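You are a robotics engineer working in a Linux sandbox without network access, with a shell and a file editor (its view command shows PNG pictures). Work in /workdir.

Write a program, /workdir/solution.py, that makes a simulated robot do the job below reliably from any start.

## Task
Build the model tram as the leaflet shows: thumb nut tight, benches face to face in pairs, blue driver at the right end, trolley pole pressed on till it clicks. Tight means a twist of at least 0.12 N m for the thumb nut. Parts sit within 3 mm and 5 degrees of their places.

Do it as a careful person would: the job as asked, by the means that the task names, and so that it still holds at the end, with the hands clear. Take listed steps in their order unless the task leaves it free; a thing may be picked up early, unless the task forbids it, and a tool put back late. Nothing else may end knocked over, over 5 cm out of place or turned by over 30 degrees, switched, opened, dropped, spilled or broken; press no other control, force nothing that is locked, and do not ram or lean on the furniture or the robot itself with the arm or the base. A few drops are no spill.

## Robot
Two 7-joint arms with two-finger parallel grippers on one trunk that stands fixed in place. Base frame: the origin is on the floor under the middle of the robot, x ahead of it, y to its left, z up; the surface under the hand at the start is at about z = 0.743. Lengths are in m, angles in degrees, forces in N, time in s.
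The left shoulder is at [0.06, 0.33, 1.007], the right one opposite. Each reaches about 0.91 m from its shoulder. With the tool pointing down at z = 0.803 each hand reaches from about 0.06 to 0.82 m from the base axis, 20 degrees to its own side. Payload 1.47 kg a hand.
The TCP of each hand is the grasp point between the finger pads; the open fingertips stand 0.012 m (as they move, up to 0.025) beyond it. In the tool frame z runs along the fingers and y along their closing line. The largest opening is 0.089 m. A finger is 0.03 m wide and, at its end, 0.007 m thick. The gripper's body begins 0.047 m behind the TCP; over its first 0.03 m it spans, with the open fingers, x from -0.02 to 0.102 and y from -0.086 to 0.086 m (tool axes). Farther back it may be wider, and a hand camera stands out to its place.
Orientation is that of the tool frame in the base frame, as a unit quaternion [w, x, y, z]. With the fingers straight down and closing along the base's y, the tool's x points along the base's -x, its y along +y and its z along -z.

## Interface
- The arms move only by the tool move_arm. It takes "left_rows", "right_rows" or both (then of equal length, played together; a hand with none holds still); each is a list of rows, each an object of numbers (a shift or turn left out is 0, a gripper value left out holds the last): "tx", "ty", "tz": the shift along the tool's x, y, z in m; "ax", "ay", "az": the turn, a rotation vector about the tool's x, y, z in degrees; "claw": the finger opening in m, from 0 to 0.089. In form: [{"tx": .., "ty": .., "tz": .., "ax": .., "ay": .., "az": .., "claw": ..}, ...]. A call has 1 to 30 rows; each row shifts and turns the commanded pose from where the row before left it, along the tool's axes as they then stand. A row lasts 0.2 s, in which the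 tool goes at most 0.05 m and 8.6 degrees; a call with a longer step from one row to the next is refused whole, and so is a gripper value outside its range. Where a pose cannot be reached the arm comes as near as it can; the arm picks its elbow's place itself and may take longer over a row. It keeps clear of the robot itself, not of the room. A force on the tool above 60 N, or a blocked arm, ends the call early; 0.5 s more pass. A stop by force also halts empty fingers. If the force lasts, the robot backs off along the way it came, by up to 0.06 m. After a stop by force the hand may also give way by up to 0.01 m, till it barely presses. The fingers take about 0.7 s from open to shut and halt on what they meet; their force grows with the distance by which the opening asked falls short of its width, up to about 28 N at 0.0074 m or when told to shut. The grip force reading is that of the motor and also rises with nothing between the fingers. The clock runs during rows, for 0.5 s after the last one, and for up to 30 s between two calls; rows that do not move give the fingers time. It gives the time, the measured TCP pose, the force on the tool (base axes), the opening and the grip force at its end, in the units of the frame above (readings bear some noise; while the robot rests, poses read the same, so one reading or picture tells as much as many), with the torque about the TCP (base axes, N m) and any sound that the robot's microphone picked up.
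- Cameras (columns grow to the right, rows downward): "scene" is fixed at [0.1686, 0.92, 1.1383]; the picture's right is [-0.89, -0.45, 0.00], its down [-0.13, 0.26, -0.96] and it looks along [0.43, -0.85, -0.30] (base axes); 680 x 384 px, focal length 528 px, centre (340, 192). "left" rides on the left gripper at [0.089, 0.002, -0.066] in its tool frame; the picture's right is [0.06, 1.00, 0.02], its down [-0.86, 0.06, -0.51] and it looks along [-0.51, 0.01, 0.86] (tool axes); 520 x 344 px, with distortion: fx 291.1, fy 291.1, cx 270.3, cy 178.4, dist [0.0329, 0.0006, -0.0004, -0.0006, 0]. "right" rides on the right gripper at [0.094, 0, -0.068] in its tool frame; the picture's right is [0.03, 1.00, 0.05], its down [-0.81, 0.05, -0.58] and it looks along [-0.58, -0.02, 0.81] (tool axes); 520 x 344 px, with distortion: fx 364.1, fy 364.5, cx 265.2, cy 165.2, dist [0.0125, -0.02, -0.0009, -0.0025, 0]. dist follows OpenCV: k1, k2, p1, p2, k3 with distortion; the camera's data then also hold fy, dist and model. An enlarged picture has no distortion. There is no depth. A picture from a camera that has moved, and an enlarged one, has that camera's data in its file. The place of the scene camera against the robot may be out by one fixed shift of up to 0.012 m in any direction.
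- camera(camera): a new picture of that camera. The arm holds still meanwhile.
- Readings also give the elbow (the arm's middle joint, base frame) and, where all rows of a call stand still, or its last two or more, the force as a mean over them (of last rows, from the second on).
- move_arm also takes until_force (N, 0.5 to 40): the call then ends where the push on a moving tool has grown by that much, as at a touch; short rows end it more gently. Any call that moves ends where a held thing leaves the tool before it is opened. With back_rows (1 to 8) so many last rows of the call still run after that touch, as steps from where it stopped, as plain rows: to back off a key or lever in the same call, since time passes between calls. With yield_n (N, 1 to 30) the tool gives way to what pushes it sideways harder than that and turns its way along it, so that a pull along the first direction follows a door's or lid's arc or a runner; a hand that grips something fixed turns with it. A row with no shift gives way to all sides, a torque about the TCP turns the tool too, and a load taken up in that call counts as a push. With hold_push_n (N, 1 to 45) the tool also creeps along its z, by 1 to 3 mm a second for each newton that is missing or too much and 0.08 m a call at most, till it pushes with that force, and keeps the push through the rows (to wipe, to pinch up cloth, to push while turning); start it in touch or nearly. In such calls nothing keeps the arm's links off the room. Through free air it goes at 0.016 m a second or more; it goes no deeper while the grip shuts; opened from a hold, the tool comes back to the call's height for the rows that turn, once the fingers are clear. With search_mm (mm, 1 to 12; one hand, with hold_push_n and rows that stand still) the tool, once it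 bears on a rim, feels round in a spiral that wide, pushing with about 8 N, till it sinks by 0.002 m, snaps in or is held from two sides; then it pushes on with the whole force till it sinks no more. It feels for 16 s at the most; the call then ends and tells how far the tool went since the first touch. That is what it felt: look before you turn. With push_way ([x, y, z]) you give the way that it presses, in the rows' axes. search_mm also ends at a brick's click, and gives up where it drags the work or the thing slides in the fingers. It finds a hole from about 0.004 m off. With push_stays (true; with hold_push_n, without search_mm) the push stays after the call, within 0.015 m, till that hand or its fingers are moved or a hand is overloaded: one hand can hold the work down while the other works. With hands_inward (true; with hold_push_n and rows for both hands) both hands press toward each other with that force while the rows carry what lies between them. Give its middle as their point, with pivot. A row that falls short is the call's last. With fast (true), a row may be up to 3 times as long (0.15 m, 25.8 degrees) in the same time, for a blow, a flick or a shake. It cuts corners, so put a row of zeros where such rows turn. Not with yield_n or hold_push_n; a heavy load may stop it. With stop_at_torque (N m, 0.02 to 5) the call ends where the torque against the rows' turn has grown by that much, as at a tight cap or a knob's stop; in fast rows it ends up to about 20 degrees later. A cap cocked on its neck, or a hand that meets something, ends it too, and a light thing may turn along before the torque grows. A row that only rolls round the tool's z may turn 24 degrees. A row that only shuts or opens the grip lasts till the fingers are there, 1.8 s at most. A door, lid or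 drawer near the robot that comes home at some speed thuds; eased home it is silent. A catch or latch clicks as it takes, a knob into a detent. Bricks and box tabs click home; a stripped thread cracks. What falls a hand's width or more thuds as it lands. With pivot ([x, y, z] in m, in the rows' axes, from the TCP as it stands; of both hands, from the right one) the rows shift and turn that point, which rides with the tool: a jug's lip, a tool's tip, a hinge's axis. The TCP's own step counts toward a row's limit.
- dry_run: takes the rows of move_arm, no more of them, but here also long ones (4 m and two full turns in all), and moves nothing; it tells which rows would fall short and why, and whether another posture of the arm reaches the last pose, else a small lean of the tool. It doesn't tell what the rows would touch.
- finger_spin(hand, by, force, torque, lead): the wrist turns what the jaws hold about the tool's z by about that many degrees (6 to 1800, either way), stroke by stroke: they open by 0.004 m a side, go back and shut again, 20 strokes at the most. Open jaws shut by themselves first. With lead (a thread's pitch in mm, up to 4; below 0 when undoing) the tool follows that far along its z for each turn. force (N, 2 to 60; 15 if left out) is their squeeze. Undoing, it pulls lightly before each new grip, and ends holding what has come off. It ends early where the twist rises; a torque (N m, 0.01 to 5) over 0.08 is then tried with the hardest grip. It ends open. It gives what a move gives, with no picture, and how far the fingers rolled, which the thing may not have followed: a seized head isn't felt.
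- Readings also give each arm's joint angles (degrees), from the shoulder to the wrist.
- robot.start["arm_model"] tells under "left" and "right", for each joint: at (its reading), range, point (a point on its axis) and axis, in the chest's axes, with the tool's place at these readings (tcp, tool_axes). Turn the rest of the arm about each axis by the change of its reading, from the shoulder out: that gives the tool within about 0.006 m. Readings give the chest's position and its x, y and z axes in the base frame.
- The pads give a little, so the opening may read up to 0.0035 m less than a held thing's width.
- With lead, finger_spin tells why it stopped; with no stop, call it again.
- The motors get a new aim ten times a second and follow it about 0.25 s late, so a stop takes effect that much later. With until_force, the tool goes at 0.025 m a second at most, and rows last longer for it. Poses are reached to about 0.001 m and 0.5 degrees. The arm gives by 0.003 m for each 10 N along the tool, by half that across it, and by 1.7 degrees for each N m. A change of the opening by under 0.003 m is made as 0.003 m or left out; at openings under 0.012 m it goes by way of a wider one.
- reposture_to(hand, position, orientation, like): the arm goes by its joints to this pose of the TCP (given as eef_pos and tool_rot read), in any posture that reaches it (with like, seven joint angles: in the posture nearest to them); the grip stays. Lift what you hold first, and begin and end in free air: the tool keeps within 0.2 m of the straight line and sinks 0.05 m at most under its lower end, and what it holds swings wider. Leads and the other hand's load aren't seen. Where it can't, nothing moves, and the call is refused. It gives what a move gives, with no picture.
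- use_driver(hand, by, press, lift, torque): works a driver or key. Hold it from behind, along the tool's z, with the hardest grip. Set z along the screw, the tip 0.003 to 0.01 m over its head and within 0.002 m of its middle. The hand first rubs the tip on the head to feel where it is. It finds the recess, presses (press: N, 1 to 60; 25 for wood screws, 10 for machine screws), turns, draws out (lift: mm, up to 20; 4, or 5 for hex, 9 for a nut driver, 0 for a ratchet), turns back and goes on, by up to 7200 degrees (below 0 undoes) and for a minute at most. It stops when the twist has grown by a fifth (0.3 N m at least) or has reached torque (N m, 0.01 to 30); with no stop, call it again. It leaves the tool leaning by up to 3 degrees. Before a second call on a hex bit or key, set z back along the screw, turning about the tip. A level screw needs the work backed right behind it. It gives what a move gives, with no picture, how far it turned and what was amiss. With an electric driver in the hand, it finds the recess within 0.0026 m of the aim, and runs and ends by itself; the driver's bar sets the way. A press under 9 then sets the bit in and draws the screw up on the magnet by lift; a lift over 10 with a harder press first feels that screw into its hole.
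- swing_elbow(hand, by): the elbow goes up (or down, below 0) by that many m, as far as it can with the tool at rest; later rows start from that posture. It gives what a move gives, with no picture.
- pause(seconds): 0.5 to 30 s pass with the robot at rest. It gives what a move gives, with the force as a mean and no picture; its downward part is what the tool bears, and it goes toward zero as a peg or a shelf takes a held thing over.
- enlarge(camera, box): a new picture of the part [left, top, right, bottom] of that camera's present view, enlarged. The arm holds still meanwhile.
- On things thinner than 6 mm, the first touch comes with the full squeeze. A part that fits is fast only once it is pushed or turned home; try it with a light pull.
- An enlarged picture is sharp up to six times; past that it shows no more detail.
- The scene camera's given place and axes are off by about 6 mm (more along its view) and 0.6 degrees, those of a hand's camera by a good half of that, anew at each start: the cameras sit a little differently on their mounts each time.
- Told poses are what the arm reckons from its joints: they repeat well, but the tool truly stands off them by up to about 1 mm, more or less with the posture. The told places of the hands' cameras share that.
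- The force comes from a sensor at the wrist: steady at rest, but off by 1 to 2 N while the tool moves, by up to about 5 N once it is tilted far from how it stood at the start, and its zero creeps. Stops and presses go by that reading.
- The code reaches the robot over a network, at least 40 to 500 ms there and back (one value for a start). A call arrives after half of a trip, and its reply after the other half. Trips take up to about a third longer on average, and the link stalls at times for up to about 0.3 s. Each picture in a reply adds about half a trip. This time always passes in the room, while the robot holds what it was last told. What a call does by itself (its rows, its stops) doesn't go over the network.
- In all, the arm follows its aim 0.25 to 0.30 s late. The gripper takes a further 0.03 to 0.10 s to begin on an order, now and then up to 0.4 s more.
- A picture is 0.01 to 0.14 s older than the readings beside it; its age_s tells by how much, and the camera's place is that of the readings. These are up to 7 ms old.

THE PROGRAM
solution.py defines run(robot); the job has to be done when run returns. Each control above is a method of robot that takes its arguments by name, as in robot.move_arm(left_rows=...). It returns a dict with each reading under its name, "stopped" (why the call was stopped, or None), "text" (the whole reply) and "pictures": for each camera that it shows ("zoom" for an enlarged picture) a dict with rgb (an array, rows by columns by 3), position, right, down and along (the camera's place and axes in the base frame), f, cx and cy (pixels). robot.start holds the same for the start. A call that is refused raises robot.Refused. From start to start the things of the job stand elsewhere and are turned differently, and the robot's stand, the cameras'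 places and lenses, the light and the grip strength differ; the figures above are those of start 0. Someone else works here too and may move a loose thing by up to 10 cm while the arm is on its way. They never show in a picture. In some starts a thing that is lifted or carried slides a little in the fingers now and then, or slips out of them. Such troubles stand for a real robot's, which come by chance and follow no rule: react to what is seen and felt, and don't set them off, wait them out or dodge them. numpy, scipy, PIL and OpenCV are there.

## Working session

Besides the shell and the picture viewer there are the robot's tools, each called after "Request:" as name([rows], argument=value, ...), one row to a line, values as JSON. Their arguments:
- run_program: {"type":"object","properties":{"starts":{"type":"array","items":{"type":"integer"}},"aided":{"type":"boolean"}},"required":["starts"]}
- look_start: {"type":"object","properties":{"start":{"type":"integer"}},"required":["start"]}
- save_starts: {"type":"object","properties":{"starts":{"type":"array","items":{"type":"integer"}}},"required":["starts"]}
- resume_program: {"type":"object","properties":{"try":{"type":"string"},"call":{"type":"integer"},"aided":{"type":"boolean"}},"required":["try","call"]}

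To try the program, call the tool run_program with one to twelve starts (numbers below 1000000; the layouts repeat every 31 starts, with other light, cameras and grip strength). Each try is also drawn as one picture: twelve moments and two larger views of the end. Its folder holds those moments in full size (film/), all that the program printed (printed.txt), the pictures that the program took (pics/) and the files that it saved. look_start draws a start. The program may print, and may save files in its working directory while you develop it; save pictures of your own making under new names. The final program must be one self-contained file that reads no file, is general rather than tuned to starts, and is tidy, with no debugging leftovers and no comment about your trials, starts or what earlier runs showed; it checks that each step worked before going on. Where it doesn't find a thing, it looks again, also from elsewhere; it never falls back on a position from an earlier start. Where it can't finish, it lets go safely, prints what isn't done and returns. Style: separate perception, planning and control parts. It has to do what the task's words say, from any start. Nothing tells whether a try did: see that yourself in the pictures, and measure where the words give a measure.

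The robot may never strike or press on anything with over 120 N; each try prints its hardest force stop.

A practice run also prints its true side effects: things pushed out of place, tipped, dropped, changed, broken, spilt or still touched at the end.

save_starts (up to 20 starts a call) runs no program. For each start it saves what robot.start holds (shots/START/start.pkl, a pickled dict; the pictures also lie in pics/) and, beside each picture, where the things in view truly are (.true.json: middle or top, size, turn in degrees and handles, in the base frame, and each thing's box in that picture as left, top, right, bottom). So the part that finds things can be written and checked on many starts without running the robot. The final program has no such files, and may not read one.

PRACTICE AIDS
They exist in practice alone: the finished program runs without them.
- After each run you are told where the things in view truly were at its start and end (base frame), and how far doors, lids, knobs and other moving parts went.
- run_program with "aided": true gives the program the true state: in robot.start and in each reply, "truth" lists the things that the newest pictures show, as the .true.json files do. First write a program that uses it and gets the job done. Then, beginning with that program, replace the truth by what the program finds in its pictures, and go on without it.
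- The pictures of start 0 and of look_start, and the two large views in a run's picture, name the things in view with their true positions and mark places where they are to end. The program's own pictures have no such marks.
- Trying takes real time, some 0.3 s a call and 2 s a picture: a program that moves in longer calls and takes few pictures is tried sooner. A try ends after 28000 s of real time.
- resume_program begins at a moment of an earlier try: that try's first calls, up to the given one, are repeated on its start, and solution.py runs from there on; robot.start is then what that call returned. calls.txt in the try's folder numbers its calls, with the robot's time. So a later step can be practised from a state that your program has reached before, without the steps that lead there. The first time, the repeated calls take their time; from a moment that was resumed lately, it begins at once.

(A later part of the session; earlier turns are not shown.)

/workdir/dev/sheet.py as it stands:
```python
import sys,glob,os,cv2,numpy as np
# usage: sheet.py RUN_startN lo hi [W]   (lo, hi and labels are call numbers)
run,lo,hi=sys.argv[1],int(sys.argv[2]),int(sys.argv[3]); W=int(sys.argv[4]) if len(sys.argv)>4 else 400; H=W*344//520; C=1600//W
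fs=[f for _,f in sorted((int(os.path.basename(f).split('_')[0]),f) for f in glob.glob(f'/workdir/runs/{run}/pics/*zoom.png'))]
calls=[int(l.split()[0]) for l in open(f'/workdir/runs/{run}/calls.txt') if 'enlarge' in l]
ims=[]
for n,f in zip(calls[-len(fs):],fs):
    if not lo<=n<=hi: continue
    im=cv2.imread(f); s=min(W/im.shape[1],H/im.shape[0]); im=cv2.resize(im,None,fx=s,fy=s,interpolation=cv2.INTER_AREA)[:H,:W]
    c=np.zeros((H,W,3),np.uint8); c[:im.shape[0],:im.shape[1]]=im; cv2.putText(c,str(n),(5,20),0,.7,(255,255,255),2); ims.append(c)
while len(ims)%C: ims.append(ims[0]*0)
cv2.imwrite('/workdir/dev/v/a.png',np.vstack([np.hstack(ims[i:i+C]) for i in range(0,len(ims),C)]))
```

View /workdir/dev/v/a.png

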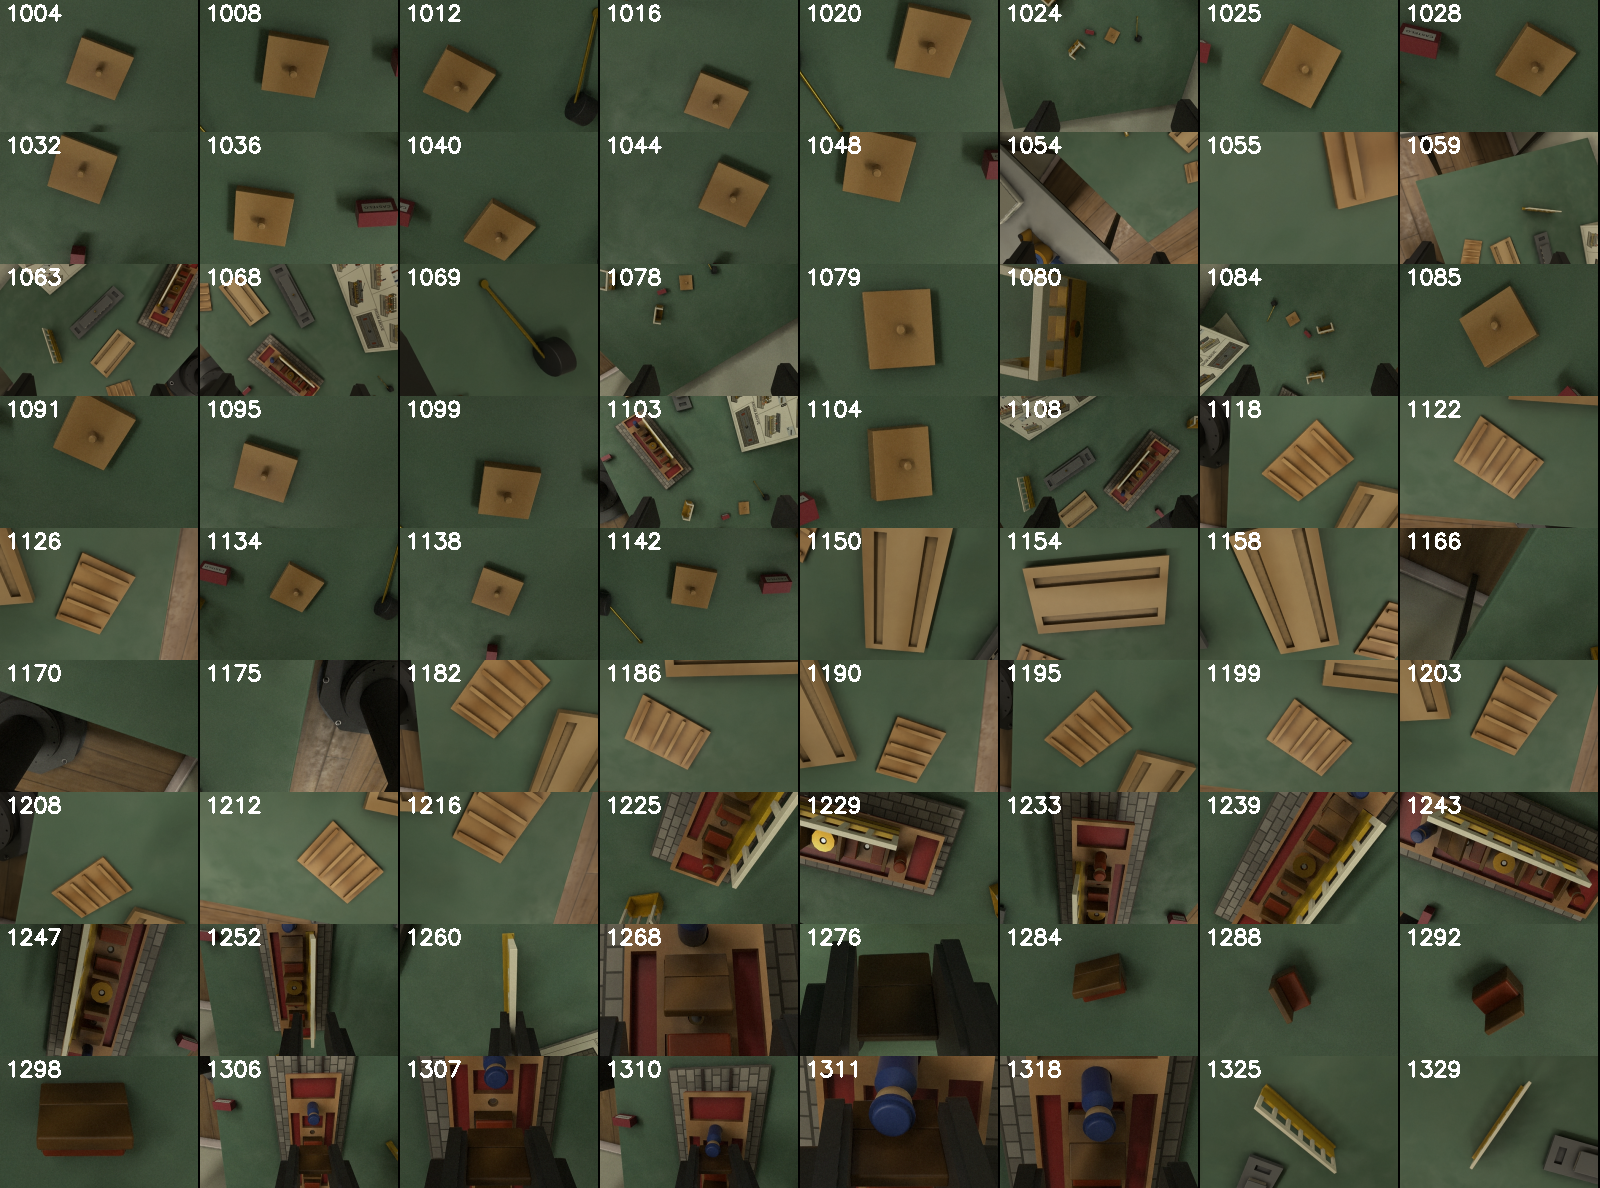

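```bash
cd /workdir && cat src/d_fallen.py; grep -n -i "bench" src/*.py | cut -c1-200
```

```text
# ======================================================================================
# Perception: finding a part that may lie any way, as after a fall
# ======================================================================================

class Portraits:
    """What shows of a part from directions all around: evenly spread points, their paints, and its area."""

    def __init__(self, kind):
        shape, rises = SHAPES[kind], np.degrees(np.arcsin(np.linspace(-0.997, 0.997, 300)))
        frames = np.array([turn(Z * 137.5 * k) @ turn(Y * (90 - rise)) for k, rise in enumerate(rises)])[:, :3, :3]
        cell, shots = shape.radius / 32, []
        grid = pixel_grid((-36 * cell,) * 2, (36 * cell,) * 2, cell).reshape(-1, 2)
        for frame in frames:
            eye, rays = shape.middle + 280 * frame[:, 2], unit(grid @ frame[:, :2].T - 280 * frame[:, 2])
            depth, _, paint = shape.cast(eye, rays)
            hits = np.flatnonzero(np.isfinite(depth))
            some = hits[np.linspace(0, len(hits) - 1, 120).astype(int)]
            shots.append((eye + rays[some] * depth[some, None], paint[some], len(hits) * cell ** 2))
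        self.shape, self.directions = shape, frames[:, :, 2]
        self.points, self.paints, self.areas = map(np.array, zip(*shots))
        self.usual_area = np.median(self.areas)

    def explained_areas(self, poses, evidence, lead):
        """How much more of a view the part would explain at each pose, given each paint's lead in each pixel."""
        view = evidence.view
        toward_eye = (view.eye - apply_each(poses, self.shape.middle[None])) @ poses[:, :3, :3]
        shot = (toward_eye[:, 0] @ self.directions.T).argmax(1)
        points = apply_each(poses, self.points[shot])
        pixels = view.project(points)
        column, row = np.moveaxis(np.clip(np.rint(pixels), 0, view.size - 1).astype(int), -1, 0)
        is_in_front = norm(points - view.eye) < evidence.depth[row, column] + 3
        leads = np.where(is_in_front, lead[self.paints[shot], row, column], -0.15)
        return (leads * view.shows(pixels)).mean(1) * self.areas[shot]


@functools.cache
def portraits_of(kind):
    return Portraits(kind)


def centred(shape, middles, turns):
    """The poses of a shape with its middle at some points."""
    poses = np.tile(np.eye(4), (len(middles), 1, 1))
    poses[:, :3, :3], poses[:, :3, 3] = turns.as_matrix(), middles - turns.apply(shape.middle)
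    return poses


def likely_poses(evidences, kind, spot, spread, level):
    """Lets many random poses above the table climb to where they explain most; returns the best ones, all different."""
    portraits, shape, random = portraits_of(kind), SHAPES[kind], np.random.default_rng(0)
    turns = Rotation.from_quat(random.normal(size=(3000, 4)))
    middles = spot + random.uniform(-spread, spread, (len(turns), 3)) * (1, 1, 0.5)
    for scale, kept in zip(np.geomspace(1, 0.08, 14), np.geomspace(600, 60, 14).astype(int)):
        stride, count = scale * (4 + shape.radius / 12), 6000 // len(turns)
        steps = random.normal(size=(count, len(turns), 6)) * (np.arange(count) > 0)[:, None, None]
        parent = np.tile(np.arange(len(turns)), count)
        middles = middles[parent] + stride * steps[..., :3].reshape(-1, 3)
        turns = Rotation.from_rotvec(0.25 * scale * steps[..., 3:].reshape(-1, 3)) * turns[parent]
        middles[:, 2] = np.maximum(middles[:, 2],
                                   level - 2 - (turns.as_matrix()[:, 2] @ (shape.hull - shape.middle).T).min(1))
        poses = centred(shape, middles, turns)
        scores = sum(portraits.explained_areas(poses, evidence, evidence.blurred_lead(shape.paints, spot, stride / 2))
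                     for evidence in evidences).reshape(count, -1)
        best = np.argsort(-scores.max(0))[:kept]
        best += scores.argmax(0)[best] * scores.shape[1]
        middles, turns = middles[best], turns[best]
    distinct = []
    for pose in centred(shape, middles, turns):
        if not any(norm(gap(pose @ likeness, other, shape.middle)) < 25
                   for other in distinct for likeness in likenesses(kind)):
            distinct.append(pose)
    return distinct[:8]


def find_in_any_pose(evidences, kind, guessed, level):
    """The part, not known yet, that views from several sides show near one of some guessed poses; or None."""
    def is_real(sighting):
        body, parts = sighting.body, [other for other in evidences[0].known if other.kind not in FIXTURES]
        has_room = not any(body.is_same(part) or body.penetrates(part) for part in parts)
        news = np.mean([portraits_of(kind).explained_areas(body.pose[None], evidence, evidence.lead)
                        for evidence in evidences])
        stands_out = sighting.fit.quality + news / portraits_of(kind).usual_area > 0.69
        return sighting.is_sound and stands_out and has_room and body.hull[:, 2].min() > level - 5

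    def best_of(poses):
        sightings = [Sighting(evidences, Body(kind, pose), ANY_POSE / 2) for pose in poses]
        return max(sightings, key=lambda sighting: sighting.score + is_real(sighting))

    pose, middle = best_of(guessed).body.pose, SHAPES[kind].middle
    best = best_of([pose @ shift(*middle) @ turn(half_turn) @ shift(*-middle)
                    for half_turn in 180 * np.eye(4, 3)] + [pose])
    return best.body if is_real(best) else None


def clues(evidence, kind, table):
    """The spots where a view best suggests a part of some kind, with the share of it that each would make up."""
    view, shape = evidence.view, SHAPES[kind]
    lead = np.maximum(evidence.lead[np.unique(shape.paints)].max(0), 0) * evidence.within
    pixel = view.pixel_size(view.on_level(view.centre, table.level))
    share = cv2.GaussianBlur(lead, (0, 0), 0.35 * np.sqrt(portraits_of(kind).usual_area) / pixel)
    found = []
    while len(found) < 4 and share.max() > 0.1:
        _, strength, _, (column, row) = cv2.minMaxLoc(share)
        distance = min(evidence.depth[row, column], norm(view.on_level((column, row), table.level) - view.eye))
        found.append((strength, view.eye + view.rays((column, row)) * (distance - 10)))
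        cv2.circle(share, (column, row), int((shape.radius + 10) / pixel), 0, -1)
    return [(strength, spot) for strength, spot in found if table.edge_gap(spot) > 3]
src/b_kit.py:58:def bench_solids():
src/b_kit.py:133:    'nut': nut_solids(), 'bench': bench_solids(), 'driver': figure_solids('blue'),
src/b_kit.py:158:          'peg': 1, 'wheelset': 2, 'pole': 1, 'bench': 4, 'box': 2, 'nut': 1, 'driver': 1, 'passenger': 1}
src/b_kit.py:162:ONE_WAY = ('bench', 'side', 'cab', 'pole')
src/b_kit.py:163:SQUAT = ('nut', 'bench', 'box')
src/b_kit.py:168:    'passenger': [X], 'bench': [-X, Y, -Y, X], 'cab': [X, -X, Y, -Y, -Z], 'box': [Y, X, -Z],
src/b_kit.py:251:    'bench': across(24, [Y], [-3], zs=[13]) + across(24, [Y], [-6], zs=[19]) + across(24, [Y], [6], zs=[11])
src/b_kit.py:270:    'bench': ((0, 0, 7.5), 24), 'driver': ((7.5, 0, 12), 12), 'passenger': ((7.5, 0, 12), 12),
src/b_kit.py:280:              **dict.fromkeys(('bench', *FIGURES, 'side', 'cab'), 'roof')}
src/b_kit.py:297:    'bench': either_way((12 * Y, 7), (8 * X, 10)), 'side': either_way((66 * X, 1.5), (-5 * Y, 12)),
src/b_kit.py:333:    *[Seat(f'bench {number}', 'bench', 'floor', facing(x, 0, 3, way), 5)
```

```bash
cd /workdir && python3 dev/sheet.py 078_start228 1266 1320 400; sed -n 1306,1320p runs/078_start228/calls.txt; sed -n 55,66p src/b_kit.py; sed -n 225,345p src/b_kit.py
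```

```text
1306 2097.0 s enlarge
1307 2097.1 s enlarge
1308 2098.9 s move_arm
1309 2101.3 s move_arm
1310 2101.4 s enlarge
1311 2101.5 s enlarge
1312 2103.3 s move_arm
1313 2105.1 s move_arm
1314 2110.5 s move_arm
1315 2111.8 s move_arm
1316 2112.9 s move_arm
1317 2114.5 s move_arm
1318 2114.6 s enlarge
1319 2114.9 s dry_run
1320 2118.3 s move_arm
    return [rod(12, (0, 4), 'brass'), rod(20.76, (4, 13), 'brass', sides=12).moved(turn(Z * 15)), rod(6.6, (0, 13))]


def bench_solids():
    return [block(15.7, 23.8, (0.8, 12.7), 'brown'), block((-7.8, -4.3), 23.7, (12.7, 28.4), 'brown'),
            block((-4.3, 7.7), 22.9, (12.7, 14.6), 'red'), block(12, 20, (0, 0.8), 'brown')]


def figure_solids(paint):
    return [lathe([(12, 0), (12, 22.3), (5.4, 27.3)], paint), lathe([(11.9, 35.6), (9.2, 39)], paint),
            lathe([(5.2, 27.3), (9, 29.9), (10.4, 32.5), (9, 35.6)], 'skin')]

    miss = gap(inv(place) @ body.pose, np.eye(4), body.shape.middle)
    counted = (1, 1, 0) if body.kind in ROUND else (1, 0, 1) if body.kind == 'wheelset' else (1, 1, 1)
    return norm(miss[:3]) < 2.5 and norm(miss[3:] * counted) < 4


# Where a face tells a thing's front from its back: the marked strip and a plain one, as (xs, y, zs).
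MARKS = {
    'plinth': ((np.linspace(-26, 26, 27), -55, (4, 6, 8)), (np.r_[-100:-40:4, 40:100:4], -55, (4, 6, 8))),
    'side': ((np.linspace(-55, 55, 40), -3, (23.7, 24.7)), (np.linspace(-55, 55, 40), -3, (15, 18))),
}
ABOUT_FACE = {'plinth': turn(Z * 180), 'side': shift(y=-2) @ turn(Z * 180)}

AROUND = [apply(turn(Z * angle), Y) for angle in range(0, 180, 30)]


def across(width, axes, xs=(0,), ys=(0,), zs=(0,)):
    """Where fingers can take a part: the points between the pads, their closing lines, and the width there."""
    return [(np.array(point), axis, width) for *point, axis in itertools.product(xs, ys, zs, axes)]


PINCHES = {
    'plinth': across(20, [Y], zs=[33]) + across(26, [X], zs=[33]),
    'wheelset': across(52, [Y]) + across(21.8, [X], ys=(-15, 15)),
    'truck': across(50, [Y], (0, -40, 40), zs=(6, 13)) + across(20, [Z], (-44, 44), (-21, 21), [10]),
    'floor': across(58, [Y], (0, -45, 45, -85, 85), zs=[4]) + across(8, [Z], (-74, 74), (-25, 25), [4]),
    'nut': across(20.3, AROUND, zs=(5, 8.5, 12)),
    'bench': across(24, [Y], [-3], zs=[13]) + across(24, [Y], [-6], zs=[19]) + across(24, [Y], [6], zs=[11])
    + across(16, [X], ys=(0, -8, 8), zs=[10]),
    **dict.fromkeys(FIGURES, across(12, AROUND, zs=(17, 21)) + across(39, [Z], zs=[19.5])),
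    'side': across(4, [Y], (0, -42, 42), [-1], [47]) + across(10, [Y], (-42, 42), zs=[2.4])
    + across(56, [unit(Z - 0.08 * Y)], (0, -42, 42, -58, 58), [-1], [28])
    + across(56, [unit(Z + 0.04 * Y)], (0, -42, 42, -58, 58), zs=[28]),
    'cab': across(48, [Y], zs=(8, 21, 48)) + across(22, [X], ys=(-19, 19), zs=(8, 21, 48)),
    'roof': across(56, [Y], (0, -40, 40, -80, 80), zs=[9]) + across(38.3, [Y], (0, -40, 40), zs=[2.3])
    + across(7, [Z], (-45, 45), (-24, 24), [9.5]) + across(6, AROUND, zs=[28.3]),
    'box': across(26, [Y], zs=[10]) + across(26, [Y], (-4.5, 4.5), zs=(1.5, 14.7))
    + across(12, [X], ys=(0, -8, 8), zs=(4, 11)),
    'pole': [(apply(POLE_ROD, Z * along), (POLE_ROD @ turn(Z * roll))[:3, 1], 2.5)
             for along in (28, 40, 47) for roll in (-55, -25, -8, -4, 0, 4, 8, 25, 55, 90)]
    + across(24, AROUND, zs=[7]),
}

# The grip from above with which a part is built in: where the fingertips end, and the width along y.
SEATING_GRIPS = {
    'wheelset': ((0, 0, -7), 52), 'truck': ((0, 0, 6), 50), 'floor': ((0, 0, 1.3), 58), 'nut': ((0, 0, 5), 20.3),
    'bench': ((0, 0, 7.5), 24), 'driver': ((7.5, 0, 12), 12), 'passenger': ((7.5, 0, 12), 12),
    'side': ((0, -1, 35), 4), 'cab': ((0, 0, 22), 48), 'roof': ((0, 0, 4), 56), 'box': ((0, 0, 7.5), 26),
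    'pole': ((5, 0, 3), 24),
}

# How high above its seat a part stays till it is turned or pressed home.
LOOSE_HEIGHTS = {'nut': 6.2, 'pole': 1.5}

# The part that, once it is built in, keeps a kind of part from being knocked out.
SECURED_BY = {'wheelset': 'truck', 'truck': 'floor', 'floor': 'thumb nut', 'nut': 'thumb nut',
              **dict.fromkeys(('bench', *FIGURES, 'side', 'cab'), 'roof')}

# Free spots on the plinth where a fingertip can hold it down.
PLINTH_CORNERS = list(itertools.product((-123, 123), (-48, 48), [12]))


def is_grip_usable(kind, slip):
    """Whether the fingers still clear a part's neighbours after it slid by a step, in the tool's axes."""
    return abs(slip[0]) < (3.5 if kind in ROUND else 7) and slip[2] > -2 and abs(slip[4]) < 10


def either_way(*edges):
    return list(itertools.product(*[[(edge, slant), (-edge, slant)] for edge, slant in edges]))


# A foot enters its pocket aslant. Each way of entry lists the edges that lead, in their order, with their slants.
ENTRIES = {
    'bench': either_way((12 * Y, 7), (8 * X, 10)), 'side': either_way((66 * X, 1.5), (-5 * Y, 12)),
    'cab': either_way((24 * Y, 3.5), (11 * X, 8)), 'box': either_way((13 * Y, 6.5), (6 * X, 13)),
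    **dict.fromkeys(FIGURES, [((6 * X, 14),), *either_way((6 * Y, 14))]),
}


def slanted(entry, offsets=(0, 0), shares=(1, 1)):
    """A part's pose against its seat, with each leading edge moved outward and dipped by a share of its slant."""
    pose, corner = np.eye(4), np.zeros(3)
    for (edge, slant), offset, share in zip(entry, offsets, shares):
        pose = shift(*offset * unit(edge)) @ pose @ turn(np.cross(Z, unit(edge)) * slant * share)
        corner = corner + edge
    return shift(*corner) @ pose @ shift(*-corner)


@dataclass(eq=False)
class Seat:
    """Where a part belongs: its pose on an earlier part, and how far it slides down into it."""
    name: str
    kind: str
    base: str
    pose: np.ndarray
    depth: float


def facing(x, y, z, way):
    return shift(x, y, z) @ turn(Z * (0 if way > 0 else 180))


# The leaflet's steps in their order; x runs to the right for one who reads the plinth's nameplate.
SEATS = [
    Seat('left wheelset', 'wheelset', 'plinth', shift(-32, 0, 26), 9),
    Seat('right wheelset', 'wheelset', 'plinth', shift(32, 0, 26), 9),
    Seat('truck', 'truck', 'plinth', shift(z=24), 24),
    Seat('floor', 'floor', 'truck', shift(z=20), 20),
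    Seat('thumb nut', 'nut', 'floor', shift(z=8), 12),
    *[Seat(f'bench {number}', 'bench', 'floor', facing(x, 0, 3, way), 5)
      for number, (x, way) in enumerate(((-54, 1), (-24, -1), (24, 1), (54, -1)), 1)],
    Seat('driver', 'driver', 'floor', facing(74, 0, 3, 1), 5),
    Seat('passenger', 'passenger', 'floor', facing(-74, 0, 3, -1), 5),
    Seat('near side', 'side', 'floor', facing(0, -21, 3, 1), 5),
    Seat('far side', 'side', 'floor', facing(0, 21, 3, -1), 5),
    Seat('right cab', 'cab', 'floor', facing(95, 0, 3, 1), 5),
    Seat('left cab', 'cab', 'floor', facing(-95, 0, 3, -1), 5),
    Seat('roof', 'roof', 'floor', shift(z=53), 6),
    Seat('right destination box', 'box', 'roof', shift(94, 0, 8), 5),
    Seat('left destination box', 'box', 'roof', shift(-94, 0, 8), 5),
    Seat('trolley pole', 'pole', 'roof', shift(z=22.6), 8.4),
]
```

View /workdir/dev/v/a.png

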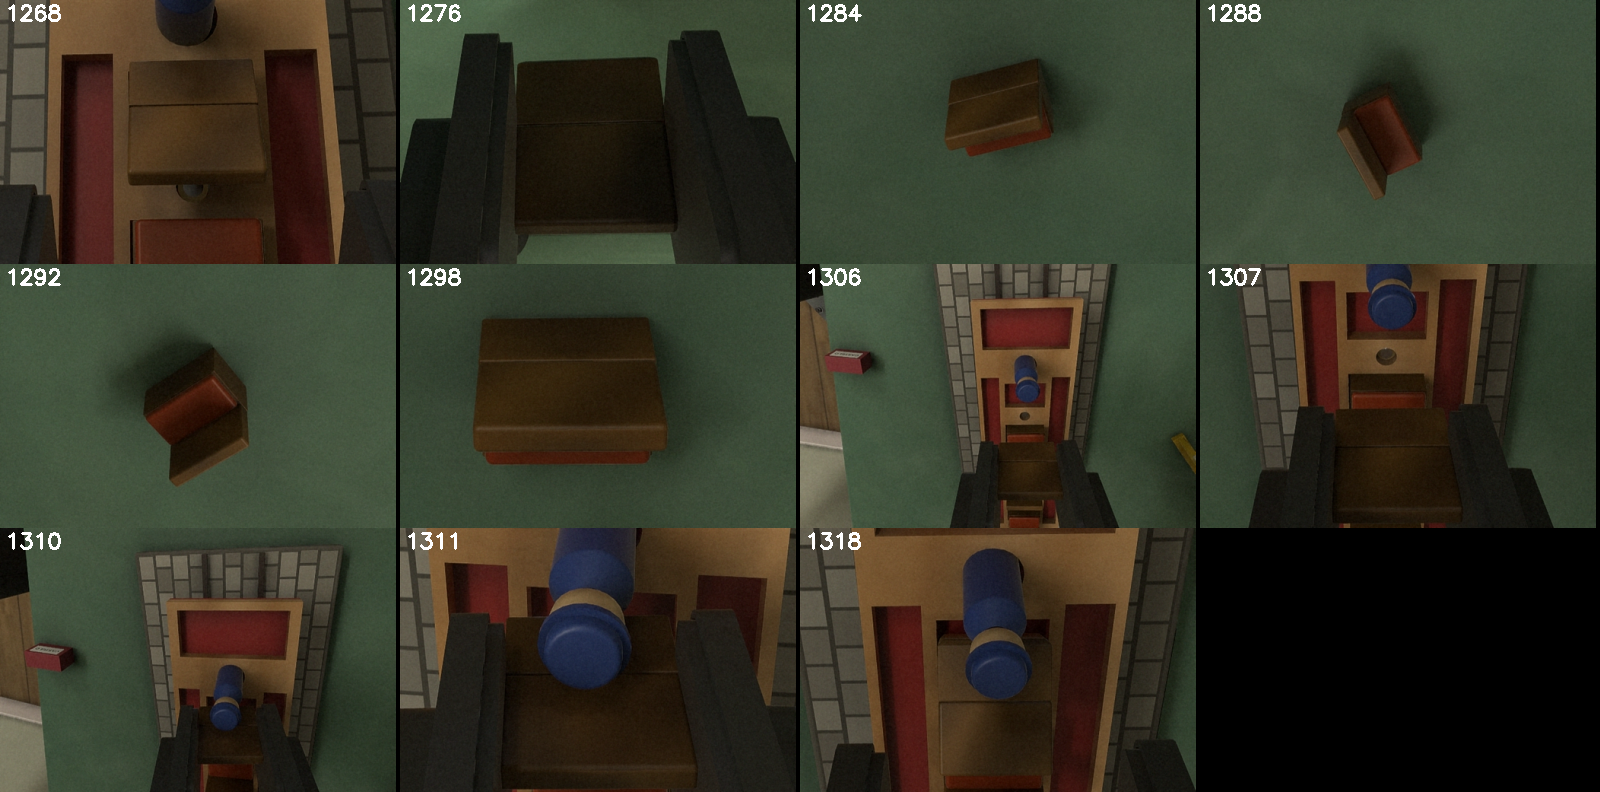

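```bash
cd /workdir && cat > dev/probe2.py <<'E'
def run(robot):
    print(' | '.join(l for l in robot.start['text'].splitlines() if not l.startswith(('chest','truth')))[:1300])
    for side in ('left','right'):
        if robot.start[side+'_eef_pos'][2] < 0.87:
            r=robot.enlarge(camera=side, box=[130,150,410,343])
            r=robot.camera(camera=side)
            for t in r['truth']:
                if 'bench' in str(t) or 'floor' in str(t): print(t)
    robot.enlarge(camera='scene', box=[260,160,420,250])
    raise SystemExit('probe only')
E
cp dev/probe2.py solution.py
```

```text
(no output)
```

Request:
resume_program(try="078_start228", call=706, aided=true)

```text
start 228: the program crashed; ended at 1111 s after 3 calls; force stops 0; side effects: tram bench1 is still touched; picture: runs/079_start228/film.png
truly, at the start (base frame, m): cobbled plinth middle [0.661, -0.146, 0.768], turned 98.0 degrees; wheelset middle [0.365, -0.242, 0.747], turned -113.0 degrees; wheelset middle [0.521, -0.374, 0.747], turned 23.0 degrees; tram truck middle [0.53, -0.07, 0.749], turned 114.0 degrees; tram floor middle [0.435, -0.044, 0.74], turned -94.0 degrees; tram bench middle [0.595, 0.1, 0.75], turned 85.0 degrees; tram bench middle [0.835, -0.314, 0.75], turned -3.0 degrees; tram bench middle [0.514, 0.399, 0.75], turned 129.0 degrees; tram bench middle [0.433, -0.268, 0.75], turned -36.0 degrees; driver figure middle [0.499, -0.528, 0.756], turned -61.0 degrees; passenger figure middle [0.421, -0.196, 0.756], turned 29.0 degrees; tram side middle [0.525, 0.206, 0.768], turned -94.0 degrees; tram side middle [0.569, 0.203, 0.768], turned 86.0 degrees; tram cab middle [0.532, -0.435, 0.764], turned 134.0 degrees; tram cab middle [0.484, -0.287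, 0.764], turned -47.0 degrees; tram roof middle [0.679, 0.12, 0.751], turned -102.0 degrees
truly, at the end (base frame, m): cobbled plinth middle [0.497, -0.061, 0.768], turned 97.0 degrees; tram truck middle [0.498, -0.061, 0.773], turned -84.0 degrees; tram floor middle [0.497, -0.061, 0.784], turned -84.0 degrees; tram bench middle [0.504, -0.115, 0.797], turned 96.0 degrees; tram bench middle [0.492, -0.004, 0.806], turned -84.0 degrees; tram bench middle [0.495, -0.037, 0.797], turned 96.0 degrees; tram bench middle [0.5, -0.085, 0.797], turned -83.0 degrees; driver figure middle [0.499, -0.528, 0.756], turned -61.0 degrees; passenger figure middle [0.421, -0.196, 0.756], turned 29.0 degrees; tram side middle [0.525, 0.206, 0.768], turned -94.0 degrees; tram side middle [0.569, 0.203, 0.768], turned 86.0 degrees; tram cab middle [0.532, -0.435, 0.764], turned 134.0 degrees; tram cab middle [0.484, -0.287, 0.764], turned -47.0 degrees; tram roof middle [0.679, 0.12, 0.751], turned -102.0 degrees; destination box middle [0.361, -0.017, 0.744], turned 90.0 degrees; destination box middle [0.58, -0.389, 0.744], turned 74.0 degrees
time_s: 1110.3 | left_eef_pos: [0.408, 0.4553, 0.9671] | left_tool_rot: [-0.003, 1.0, -0.003, 0.0] | left_ft_force: [0.5, 0.0, -0.4] | left_ft_torque: [-0.02, 0.09, -0.01] | left_opening: 0.034 | left_grip_force: 0.0 | left_joint angles: [-4.1, -19.8, -14.2, 136.2, -5.7, 63.1, -15.2] | left_elbow: [0.008, 0.339, 1.3] | right_eef_pos: [0.4948, -0.0051, 0.8242] | right_tool_rot: [-0.073, 0.665, 0.743, -0.016] | right_ft_force: [-0.4, 0.1, 0.8] | right_ft_torque: [-0.03, -0.07, 0.0] | right_opening: 0.024 | right_grip_force: 28.1 | right_joint angles: [18.4, 27.5, 17.7, 105.7, -0.4, 51.8, -61.6] | right_elbow: [0.2259, -0.258, 1.244] | right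 joints allow a turn about the tool's z of: [270.0, -150.0]
{'name': 'tram floor', 'centre': [0.497, -0.061, 0.784], 'size': [0.22, 0.058, 0.008], 'yaw': -84.0, 'tilt': 0, 'foot_top_z': [0.78, 0.788]}
{'name': 'tram bench', 'centre': [0.504, -0.115, 0.797], 'size': [0.016, 0.024, 0.029], 'yaw': 96.0, 'tilt': 0, 'foot_top_z': [0.783, 0.812]}
{'name': 'tram bench', 'centre': [0.492, -0.004, 0.806], 'size': [0.016, 0.024, 0.029], 'yaw': -84.0, 'tilt': 8, 'foot_top_z': [0.79, 0.823]}
{'name': 'tram bench', 'centre': [0.495, -0.037, 0.797], 'size': [0.016, 0.024, 0.029], 'yaw': 96.0, 'tilt': 0, 'foot_top_z': [0.783, 0.812]}
{'name': 'tram bench', 'centre': [0.5, -0.085, 0.797], 'size': [0.016, 0.024, 0.029], 'yaw': -83.0, 'tilt': 0, 'foot_top_z': [0.783, 0.812]}
probe only
```

Request:
resume_program(try="078_start228", call=708, aided=true)

```text
start 228: the program crashed; ended at 1117 s after 3 calls; force stops 0; side effects: tram bench1 is still touched; picture: runs/080_start228/film.png
truly, at the start (base frame, m): cobbled plinth middle [0.661, -0.146, 0.768], turned 98.0 degrees; wheelset middle [0.365, -0.242, 0.747], turned -113.0 degrees; wheelset middle [0.521, -0.374, 0.747], turned 23.0 degrees; tram truck middle [0.53, -0.07, 0.749], turned 114.0 degrees; tram floor middle [0.435, -0.044, 0.74], turned -94.0 degrees; tram bench middle [0.595, 0.1, 0.75], turned 85.0 degrees; tram bench middle [0.835, -0.314, 0.75], turned -3.0 degrees; tram bench middle [0.514, 0.399, 0.75], turned 129.0 degrees; tram bench middle [0.433, -0.268, 0.75], turned -36.0 degrees; driver figure middle [0.499, -0.528, 0.756], turned -61.0 degrees; passenger figure middle [0.421, -0.196, 0.756], turned 29.0 degrees; tram side middle [0.525, 0.206, 0.768], turned -94.0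 degrees; tram side middle [0.569, 0.203, 0.768], turned 86.0 degrees; tram cab middle [0.532, -0.435, 0.764], turned 134.0 degrees; tram cab middle [0.484, -0.287, 0.764], turned -47.0 degrees; tram roof middle [0.679, 0.12, 0.751], turned -102.0 degrees
truly, at the end (base frame, m): cobbled plinth middle [0.497, -0.061, 0.768], turned 97.0 degrees; tram truck middle [0.498, -0.061, 0.773], turned -84.0 degrees; tram floor middle [0.497, -0.061, 0.784], turned -84.0 degrees; tram bench middle [0.504, -0.115, 0.797], turned 96.0 degrees; tram bench middle [0.49, -0.002, 0.803], turned -83.0 degrees; tram bench middle [0.495, -0.037, 0.797], turned 96.0 degrees; tram bench middle [0.5, -0.085, 0.797], turned -83.0 degrees; driver figure middle [0.499, -0.528, 0.756], turned -61.0 degrees; passenger figure middle [0.421, -0.196, 0.756], turned 29.0 degrees; tram side middle [0.525, 0.206, 0.768], turned -94.0 degrees; tram side middle [0.569, 0.203, 0.768], turned 86.0 degrees; tram cab middle [0.532, -0.435, 0.764], turned 134.0 degrees; tram cab middle [0.484, -0.287, 0.764], turned -47.0 degrees; tram roof middle [0.679, 0.12, 0.751], turned -102.0 degrees; destination box middle [0.361, -0.017, 0.744], turned 90.0 degrees; destination box middle [0.58, -0.389, 0.744], turned 74.0 degrees
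time_s: 1117.0 | left_eef_pos: [0.408, 0.4553, 0.9671] | left_tool_rot: [-0.003, 1.0, -0.003, 0.0] | left_ft_force: [0.6, -0.1, -0.5] | left_ft_torque: [0.0, 0.11, 0.0] | left_opening: 0.034 | left_grip_force: 0.0 | left_joint angles: [-4.1, -19.8, -14.2, 136.2, -5.7, 63.1, -15.2] | left_elbow: [0.008, 0.339, 1.3] | right_eef_pos: [0.4902, 0.0003, 0.8208] | right_tool_rot: [0.031, 0.665, 0.746, -0.032] | right_ft_force: [-0.1, 0.1, 0.7] | right_ft_torque: [-0.01, -0.04, 0.01] | right_opening: 0.024 | right_grip_force: 28.1 | right_joint angles: [27.0, 26.7, 13.2, 106.6, -13.0, 51.1, -49.0] | right_elbow: [0.2129, -0.239, 1.246] | right joints allow a turn about the tool's z of: [270.0, -150.0] | stopped in row 3 (right hand): the force on the tool changed by as much as was asked; the commanded pose now lies on the row's line, as far along as the tool got
{'name': 'tram floor', 'centre': [0.497, -0.061, 0.784], 'size': [0.22, 0.058, 0.008], 'yaw': -84.0, 'tilt': 0, 'foot_top_z': [0.78, 0.788]}
{'name': 'tram bench', 'centre': [0.504, -0.115, 0.797], 'size': [0.016, 0.024, 0.029], 'yaw': 96.0, 'tilt': 0, 'foot_top_z': [0.783, 0.812]}
{'name': 'tram bench', 'centre': [0.49, -0.002, 0.803], 'size': [0.016, 0.024, 0.029], 'yaw': -83.0, 'tilt': 5, 'foot_top_z': [0.788, 0.818]}
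{'name': 'tram bench', 'centre': [0.495, -0.037, 0.797], 'size': [0.016, 0.024, 0.029], 'yaw': 96.0, 'tilt': 0, 'foot_top_z': [0.783, 0.812]}
{'name': 'tram bench', 'centre': [0.5, -0.085, 0.797], 'size': [0.016, 0.024, 0.029], 'yaw': -83.0, 'tilt': 0, 'foot_top_z': [0.783, 0.812]}
probe only
```

```bash
cd /workdir && cp /tmp/solution_078.py solution.py; ls runs | tail -3
```

```text
078_start233
079_start228
080_start228
```

```bash
cd /workdir && sed -n 1,140p src/g_control.py; cat dev/lib.py | head -50; ls runs/078_start228/pics | head -8; cat runs/078_start228/pics/000_right.json; f=$(ls runs/078_start228/pics/*zoom.json | head -1); cat $f
```

```text
# ======================================================================================
# Control: one arm with its gripper and camera
# ======================================================================================

class Setback(Exception):
    """A step did not work out; it may be tried again."""


class Changed(Setback):
    """A plan no longer fits what is seen."""


class Lost(Setback):
    """A part is no longer at the point where it was."""

    def __init__(self, reason, kind, point):
        super().__init__(reason)
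        self.kind, self.point = kind, point


class Stuck(Setback):
    """No part of a kind is known that can be got at."""

    def __init__(self, reason, kind):
        super().__init__(reason)
        self.kind = kind


class GiveUp(Exception):
    """The job cannot be finished."""


def camera_pose(picture):
    left, _, right = np.linalg.svd(np.array([picture['right'], picture['down'], picture['along']]).T)
    pose = shift(*1000 * np.asarray(picture['position']))
    pose[:3, :3] = left @ right
    return pose


def rows_through(start, poses, stride=49.0, twist=8.5):
    """The rows of move_arm that lead from a pose through others, in steps of limited size."""
    rows = []
    for pose in poses:
        way = inv(start) @ pose
        rotation = rotvec_of(way)
        count = max(1, int(np.ceil(norm(way[:3, 3]) / stride - 1e-6)), int(np.ceil(norm(rotation) / twist)))
        for done in range(count):
            step = np.r_[apply(turn(-rotation * done / count), way[:3, 3]) / 1000, rotation] / count
            rows.append(dict(zip(('tx', 'ty', 'tz', 'ax', 'ay', 'az'), step.tolist())))
        start = pose
    return rows


class Arm:
    """Moves one hand, keeping track of the pose it was told (aim) and the one it reads (pose)."""

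    def __init__(self, robot, side):
        self.robot, self.side, self.clicked = robot, side, False
        self._read(robot.start)
        self.home, self.aim, self.offset = self.pose, self.pose, np.zeros(6)
        self.lens = robot.start['pictures'].get(side) or robot.camera(camera=side)['pictures'][side]
        self.told_mount = inv(self.pose) @ camera_pose(self.lens)
        self.correction, self.green = np.eye(4), None
        self.load, self.width = None, 0.0

    def _read(self, reply):
        side = self.side
        self.pose = shift(*1000 * np.asarray(reply[f'{side}_eef_pos']))
        self.pose[:3, :3] = Rotation.from_quat(np.roll(reply[f'{side}_tool_rot'], -1)).as_matrix()
        self.force = np.asarray(reply[f'{side}_ft_force'], float)
        self.torque = np.asarray(reply[f'{side}_ft_torque'], float)
        self.opening = 1000 * reply[f'{side}_opening']
        self.joints = np.asarray(reply[f'{side}_joint angles'], float)
        self.roll = SIDES[side] * self.joints[6]
        self.elbow = 1000 * np.asarray(reply[f'{side}_elbow'])
        self.stopped = reply['stopped']
        self.clicked |= bool(re.search('heard:.*(snap|click)', reply['text']))

    @property
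    def mount(self):
        return self.told_mount @ self.correction

    @property
    def hand(self):
        return Body('hand', self.pose, hand_at(round(self.opening)).shape)

    @property
    def carried(self):
        return self.load.at(self.pose @ self.load.pose)

    def play(self, rows, **options):
        """Runs rows, and tells whether all of them ran."""
        for first in range(0, len(rows), 30):
            self._read(self.robot.move_arm(**{f'{self.side}_rows': rows[first:first + 30]}, **options))
            if self.stopped:
                self.aim, self.offset = self.pose, np.zeros(6)
                return False
        return True

    def follow(self, poses, stride=49.0):
        """Goes through poses in free air; if it ends off the last one with nothing in its way, it makes up for that."""
        for way, leeway in ((poses, 6), (poses[-1:], 8)):
            rows, self.aim = rows_through(self.aim, way, stride) + [{}], poses[-1]
            finished = self.play(rows)
            self.check_grip()
            if not finished:
                raise Setback(f'the {self.side} arm was stopped: {self.stopped}')
            miss, is_touching = gap(self.pose, self.aim), norm(self.force) > 10
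            if norm(miss[:3]) < (8 if is_touching else leeway) and norm(miss[3:]) < 3:
                return
            self.aim = self.pose
            if is_touching:
                break
        raise Setback(f'the {self.side} arm fell short')

    def can_follow(self, poses):
        some = [poses[k] for k in np.unique(np.linspace(0, len(poses) - 1, 28).round().astype(int))]
        reply = self.robot.dry_run(**{f'{self.side}_rows': rows_through(self.aim, some, 2000, 180)})
        return 'every row is in reach' in reply['text']

    def settle(self, goal, tries=3):
        """Goes to a near goal, and learns from a few tries how far the arm stands off its aim there."""
        offsets = [gap(self.aim, self.pose)]
        for _ in range(tries):
            aim = nudge(goal, np.mean(offsets, 0))
            self.follow([shift(z=3) @ aim, aim, aim], 10)
            offsets.append(gap(self.aim, self.pose))
        self.offset = np.mean(offsets, 0)

    def feel(self, goal, stride, force=4.0):
        """Goes straight toward a near goal, and tells whether it touched something on the way."""
        aim = nudge(goal, self.offset)
        rows, self.aim = rows_through(self.aim, [aim], stride), aim
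        finished = self.play(rows, until_force=force)
        self.check_grip()
        return not finished

    def press_till_click(self, forces):
import sys, pickle, glob, time, os
np_files=os.environ.get('SRC')
def _load(files):
    for f in files: exec(compile(open(f).read(),f,'exec'),globals())
if os.path.exists('/workdir/src/b_kit.py') and not os.environ.get('M0'): _load(sorted(glob.glob('/workdir/src/*.py')))
else: _load(['/workdir/src/a_geometry.py','/workdir/dev/models0.py','/workdir/src/c_fit.py'])
np.set_printoptions(precision=2,suppress=True,linewidth=200)
def campose(pic):
    P=np.eye(4); U,_,Vt=np.linalg.svd(np.array([pic['right'],pic['down'],pic['along']]).T); P[:3,:3]=U@Vt; P[:3,3]=np.array(pic['position'])*1000; return P
def overlay(view,bodies,others=(),scale=2,text=''):
    im=(255*(view.rgb[...,::-1]/255.)**.6).astype('u1'); im=cv2.resize(im,None,fx=scale,fy=scale,interpolation=cv2.INTER_CUBIC)
    for b in bodies:
        fing=view.fingers; view.fingers=[f for f in fing if f is not b]
        t=Trace(view,b,[o for o in [*bodies,*others] if o is not b],1.3); view.fingers=fing
        if not len(t.points): continue
        s=t.support(b.pose)
        for p,q in zip(t.pixels,s):
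            x,y=np.rint((p+.5)*scale-.5).astype(int); im[y:y+1+(scale>1),x:x+1+(scale>1)]=(0,255,0) if q>.5 else (255,0,255)
    cv2.putText(im,text,(3,12),0,0.45,(0,255,255),1)
    return im
def sheet(ims,cols,name='a'):
    H=max(i.shape[0] for i in ims); W=max(i.shape[1] for i in ims)
    ims=[np.pad(i,((0,H-i.shape[0]),(0,W-i.shape[1]),(0,0))) for i in ims]
    while len(ims)%cols: ims.append(ims[0]*0)
    cv2.imwrite('/workdir/dev/v/'+name+'.png',np.vstack([np.hstack(ims[i:i+cols]) for i in range(0,len(ims),cols)]))
def load_views(path):
    out=[]
    for d in pickle.load(open(path,'rb')):
        d['rgb']=cv2.imdecode(d['png'],1); v=View(d,d['pose'],fingers_at(d['tool'],d['opening'])); v.tag=d['tag']; v.side=v.hand=d['side']; v.told=d['pose']; v.tool=d['tool']; out.append(v)
    return out
000_left.json
000_left.png
000_right.json
000_right.png
000_scene.json
000_scene.png
026_zoom.json
026_zoom.png
{"position": [0.4016, -0.3313, 1.0509], "right": [0.0434, 0.9986, -0.029], "down": [0.8873, -0.0252, 0.4606], "along": [0.4592, -0.0457, -0.8872], "f": 354.4, "cx": 265.4, "cy": 161.7, "fy": 355.5, "dist": [0.0112, -0.0064, -0.0006, 0.0004, 0], "model": "radial", "age_s": 0.029}{"position": [0.4621, 0.1596, 1.1973], "right": [0.9478, 0.0979, 0.3035], "down": [0.0296, -0.9747, 0.2217], "along": [0.3175, -0.2011, -0.9267], "f": 357.0, "cx": 266.8, "cy": 182.1, "age_s": 0.039}
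```

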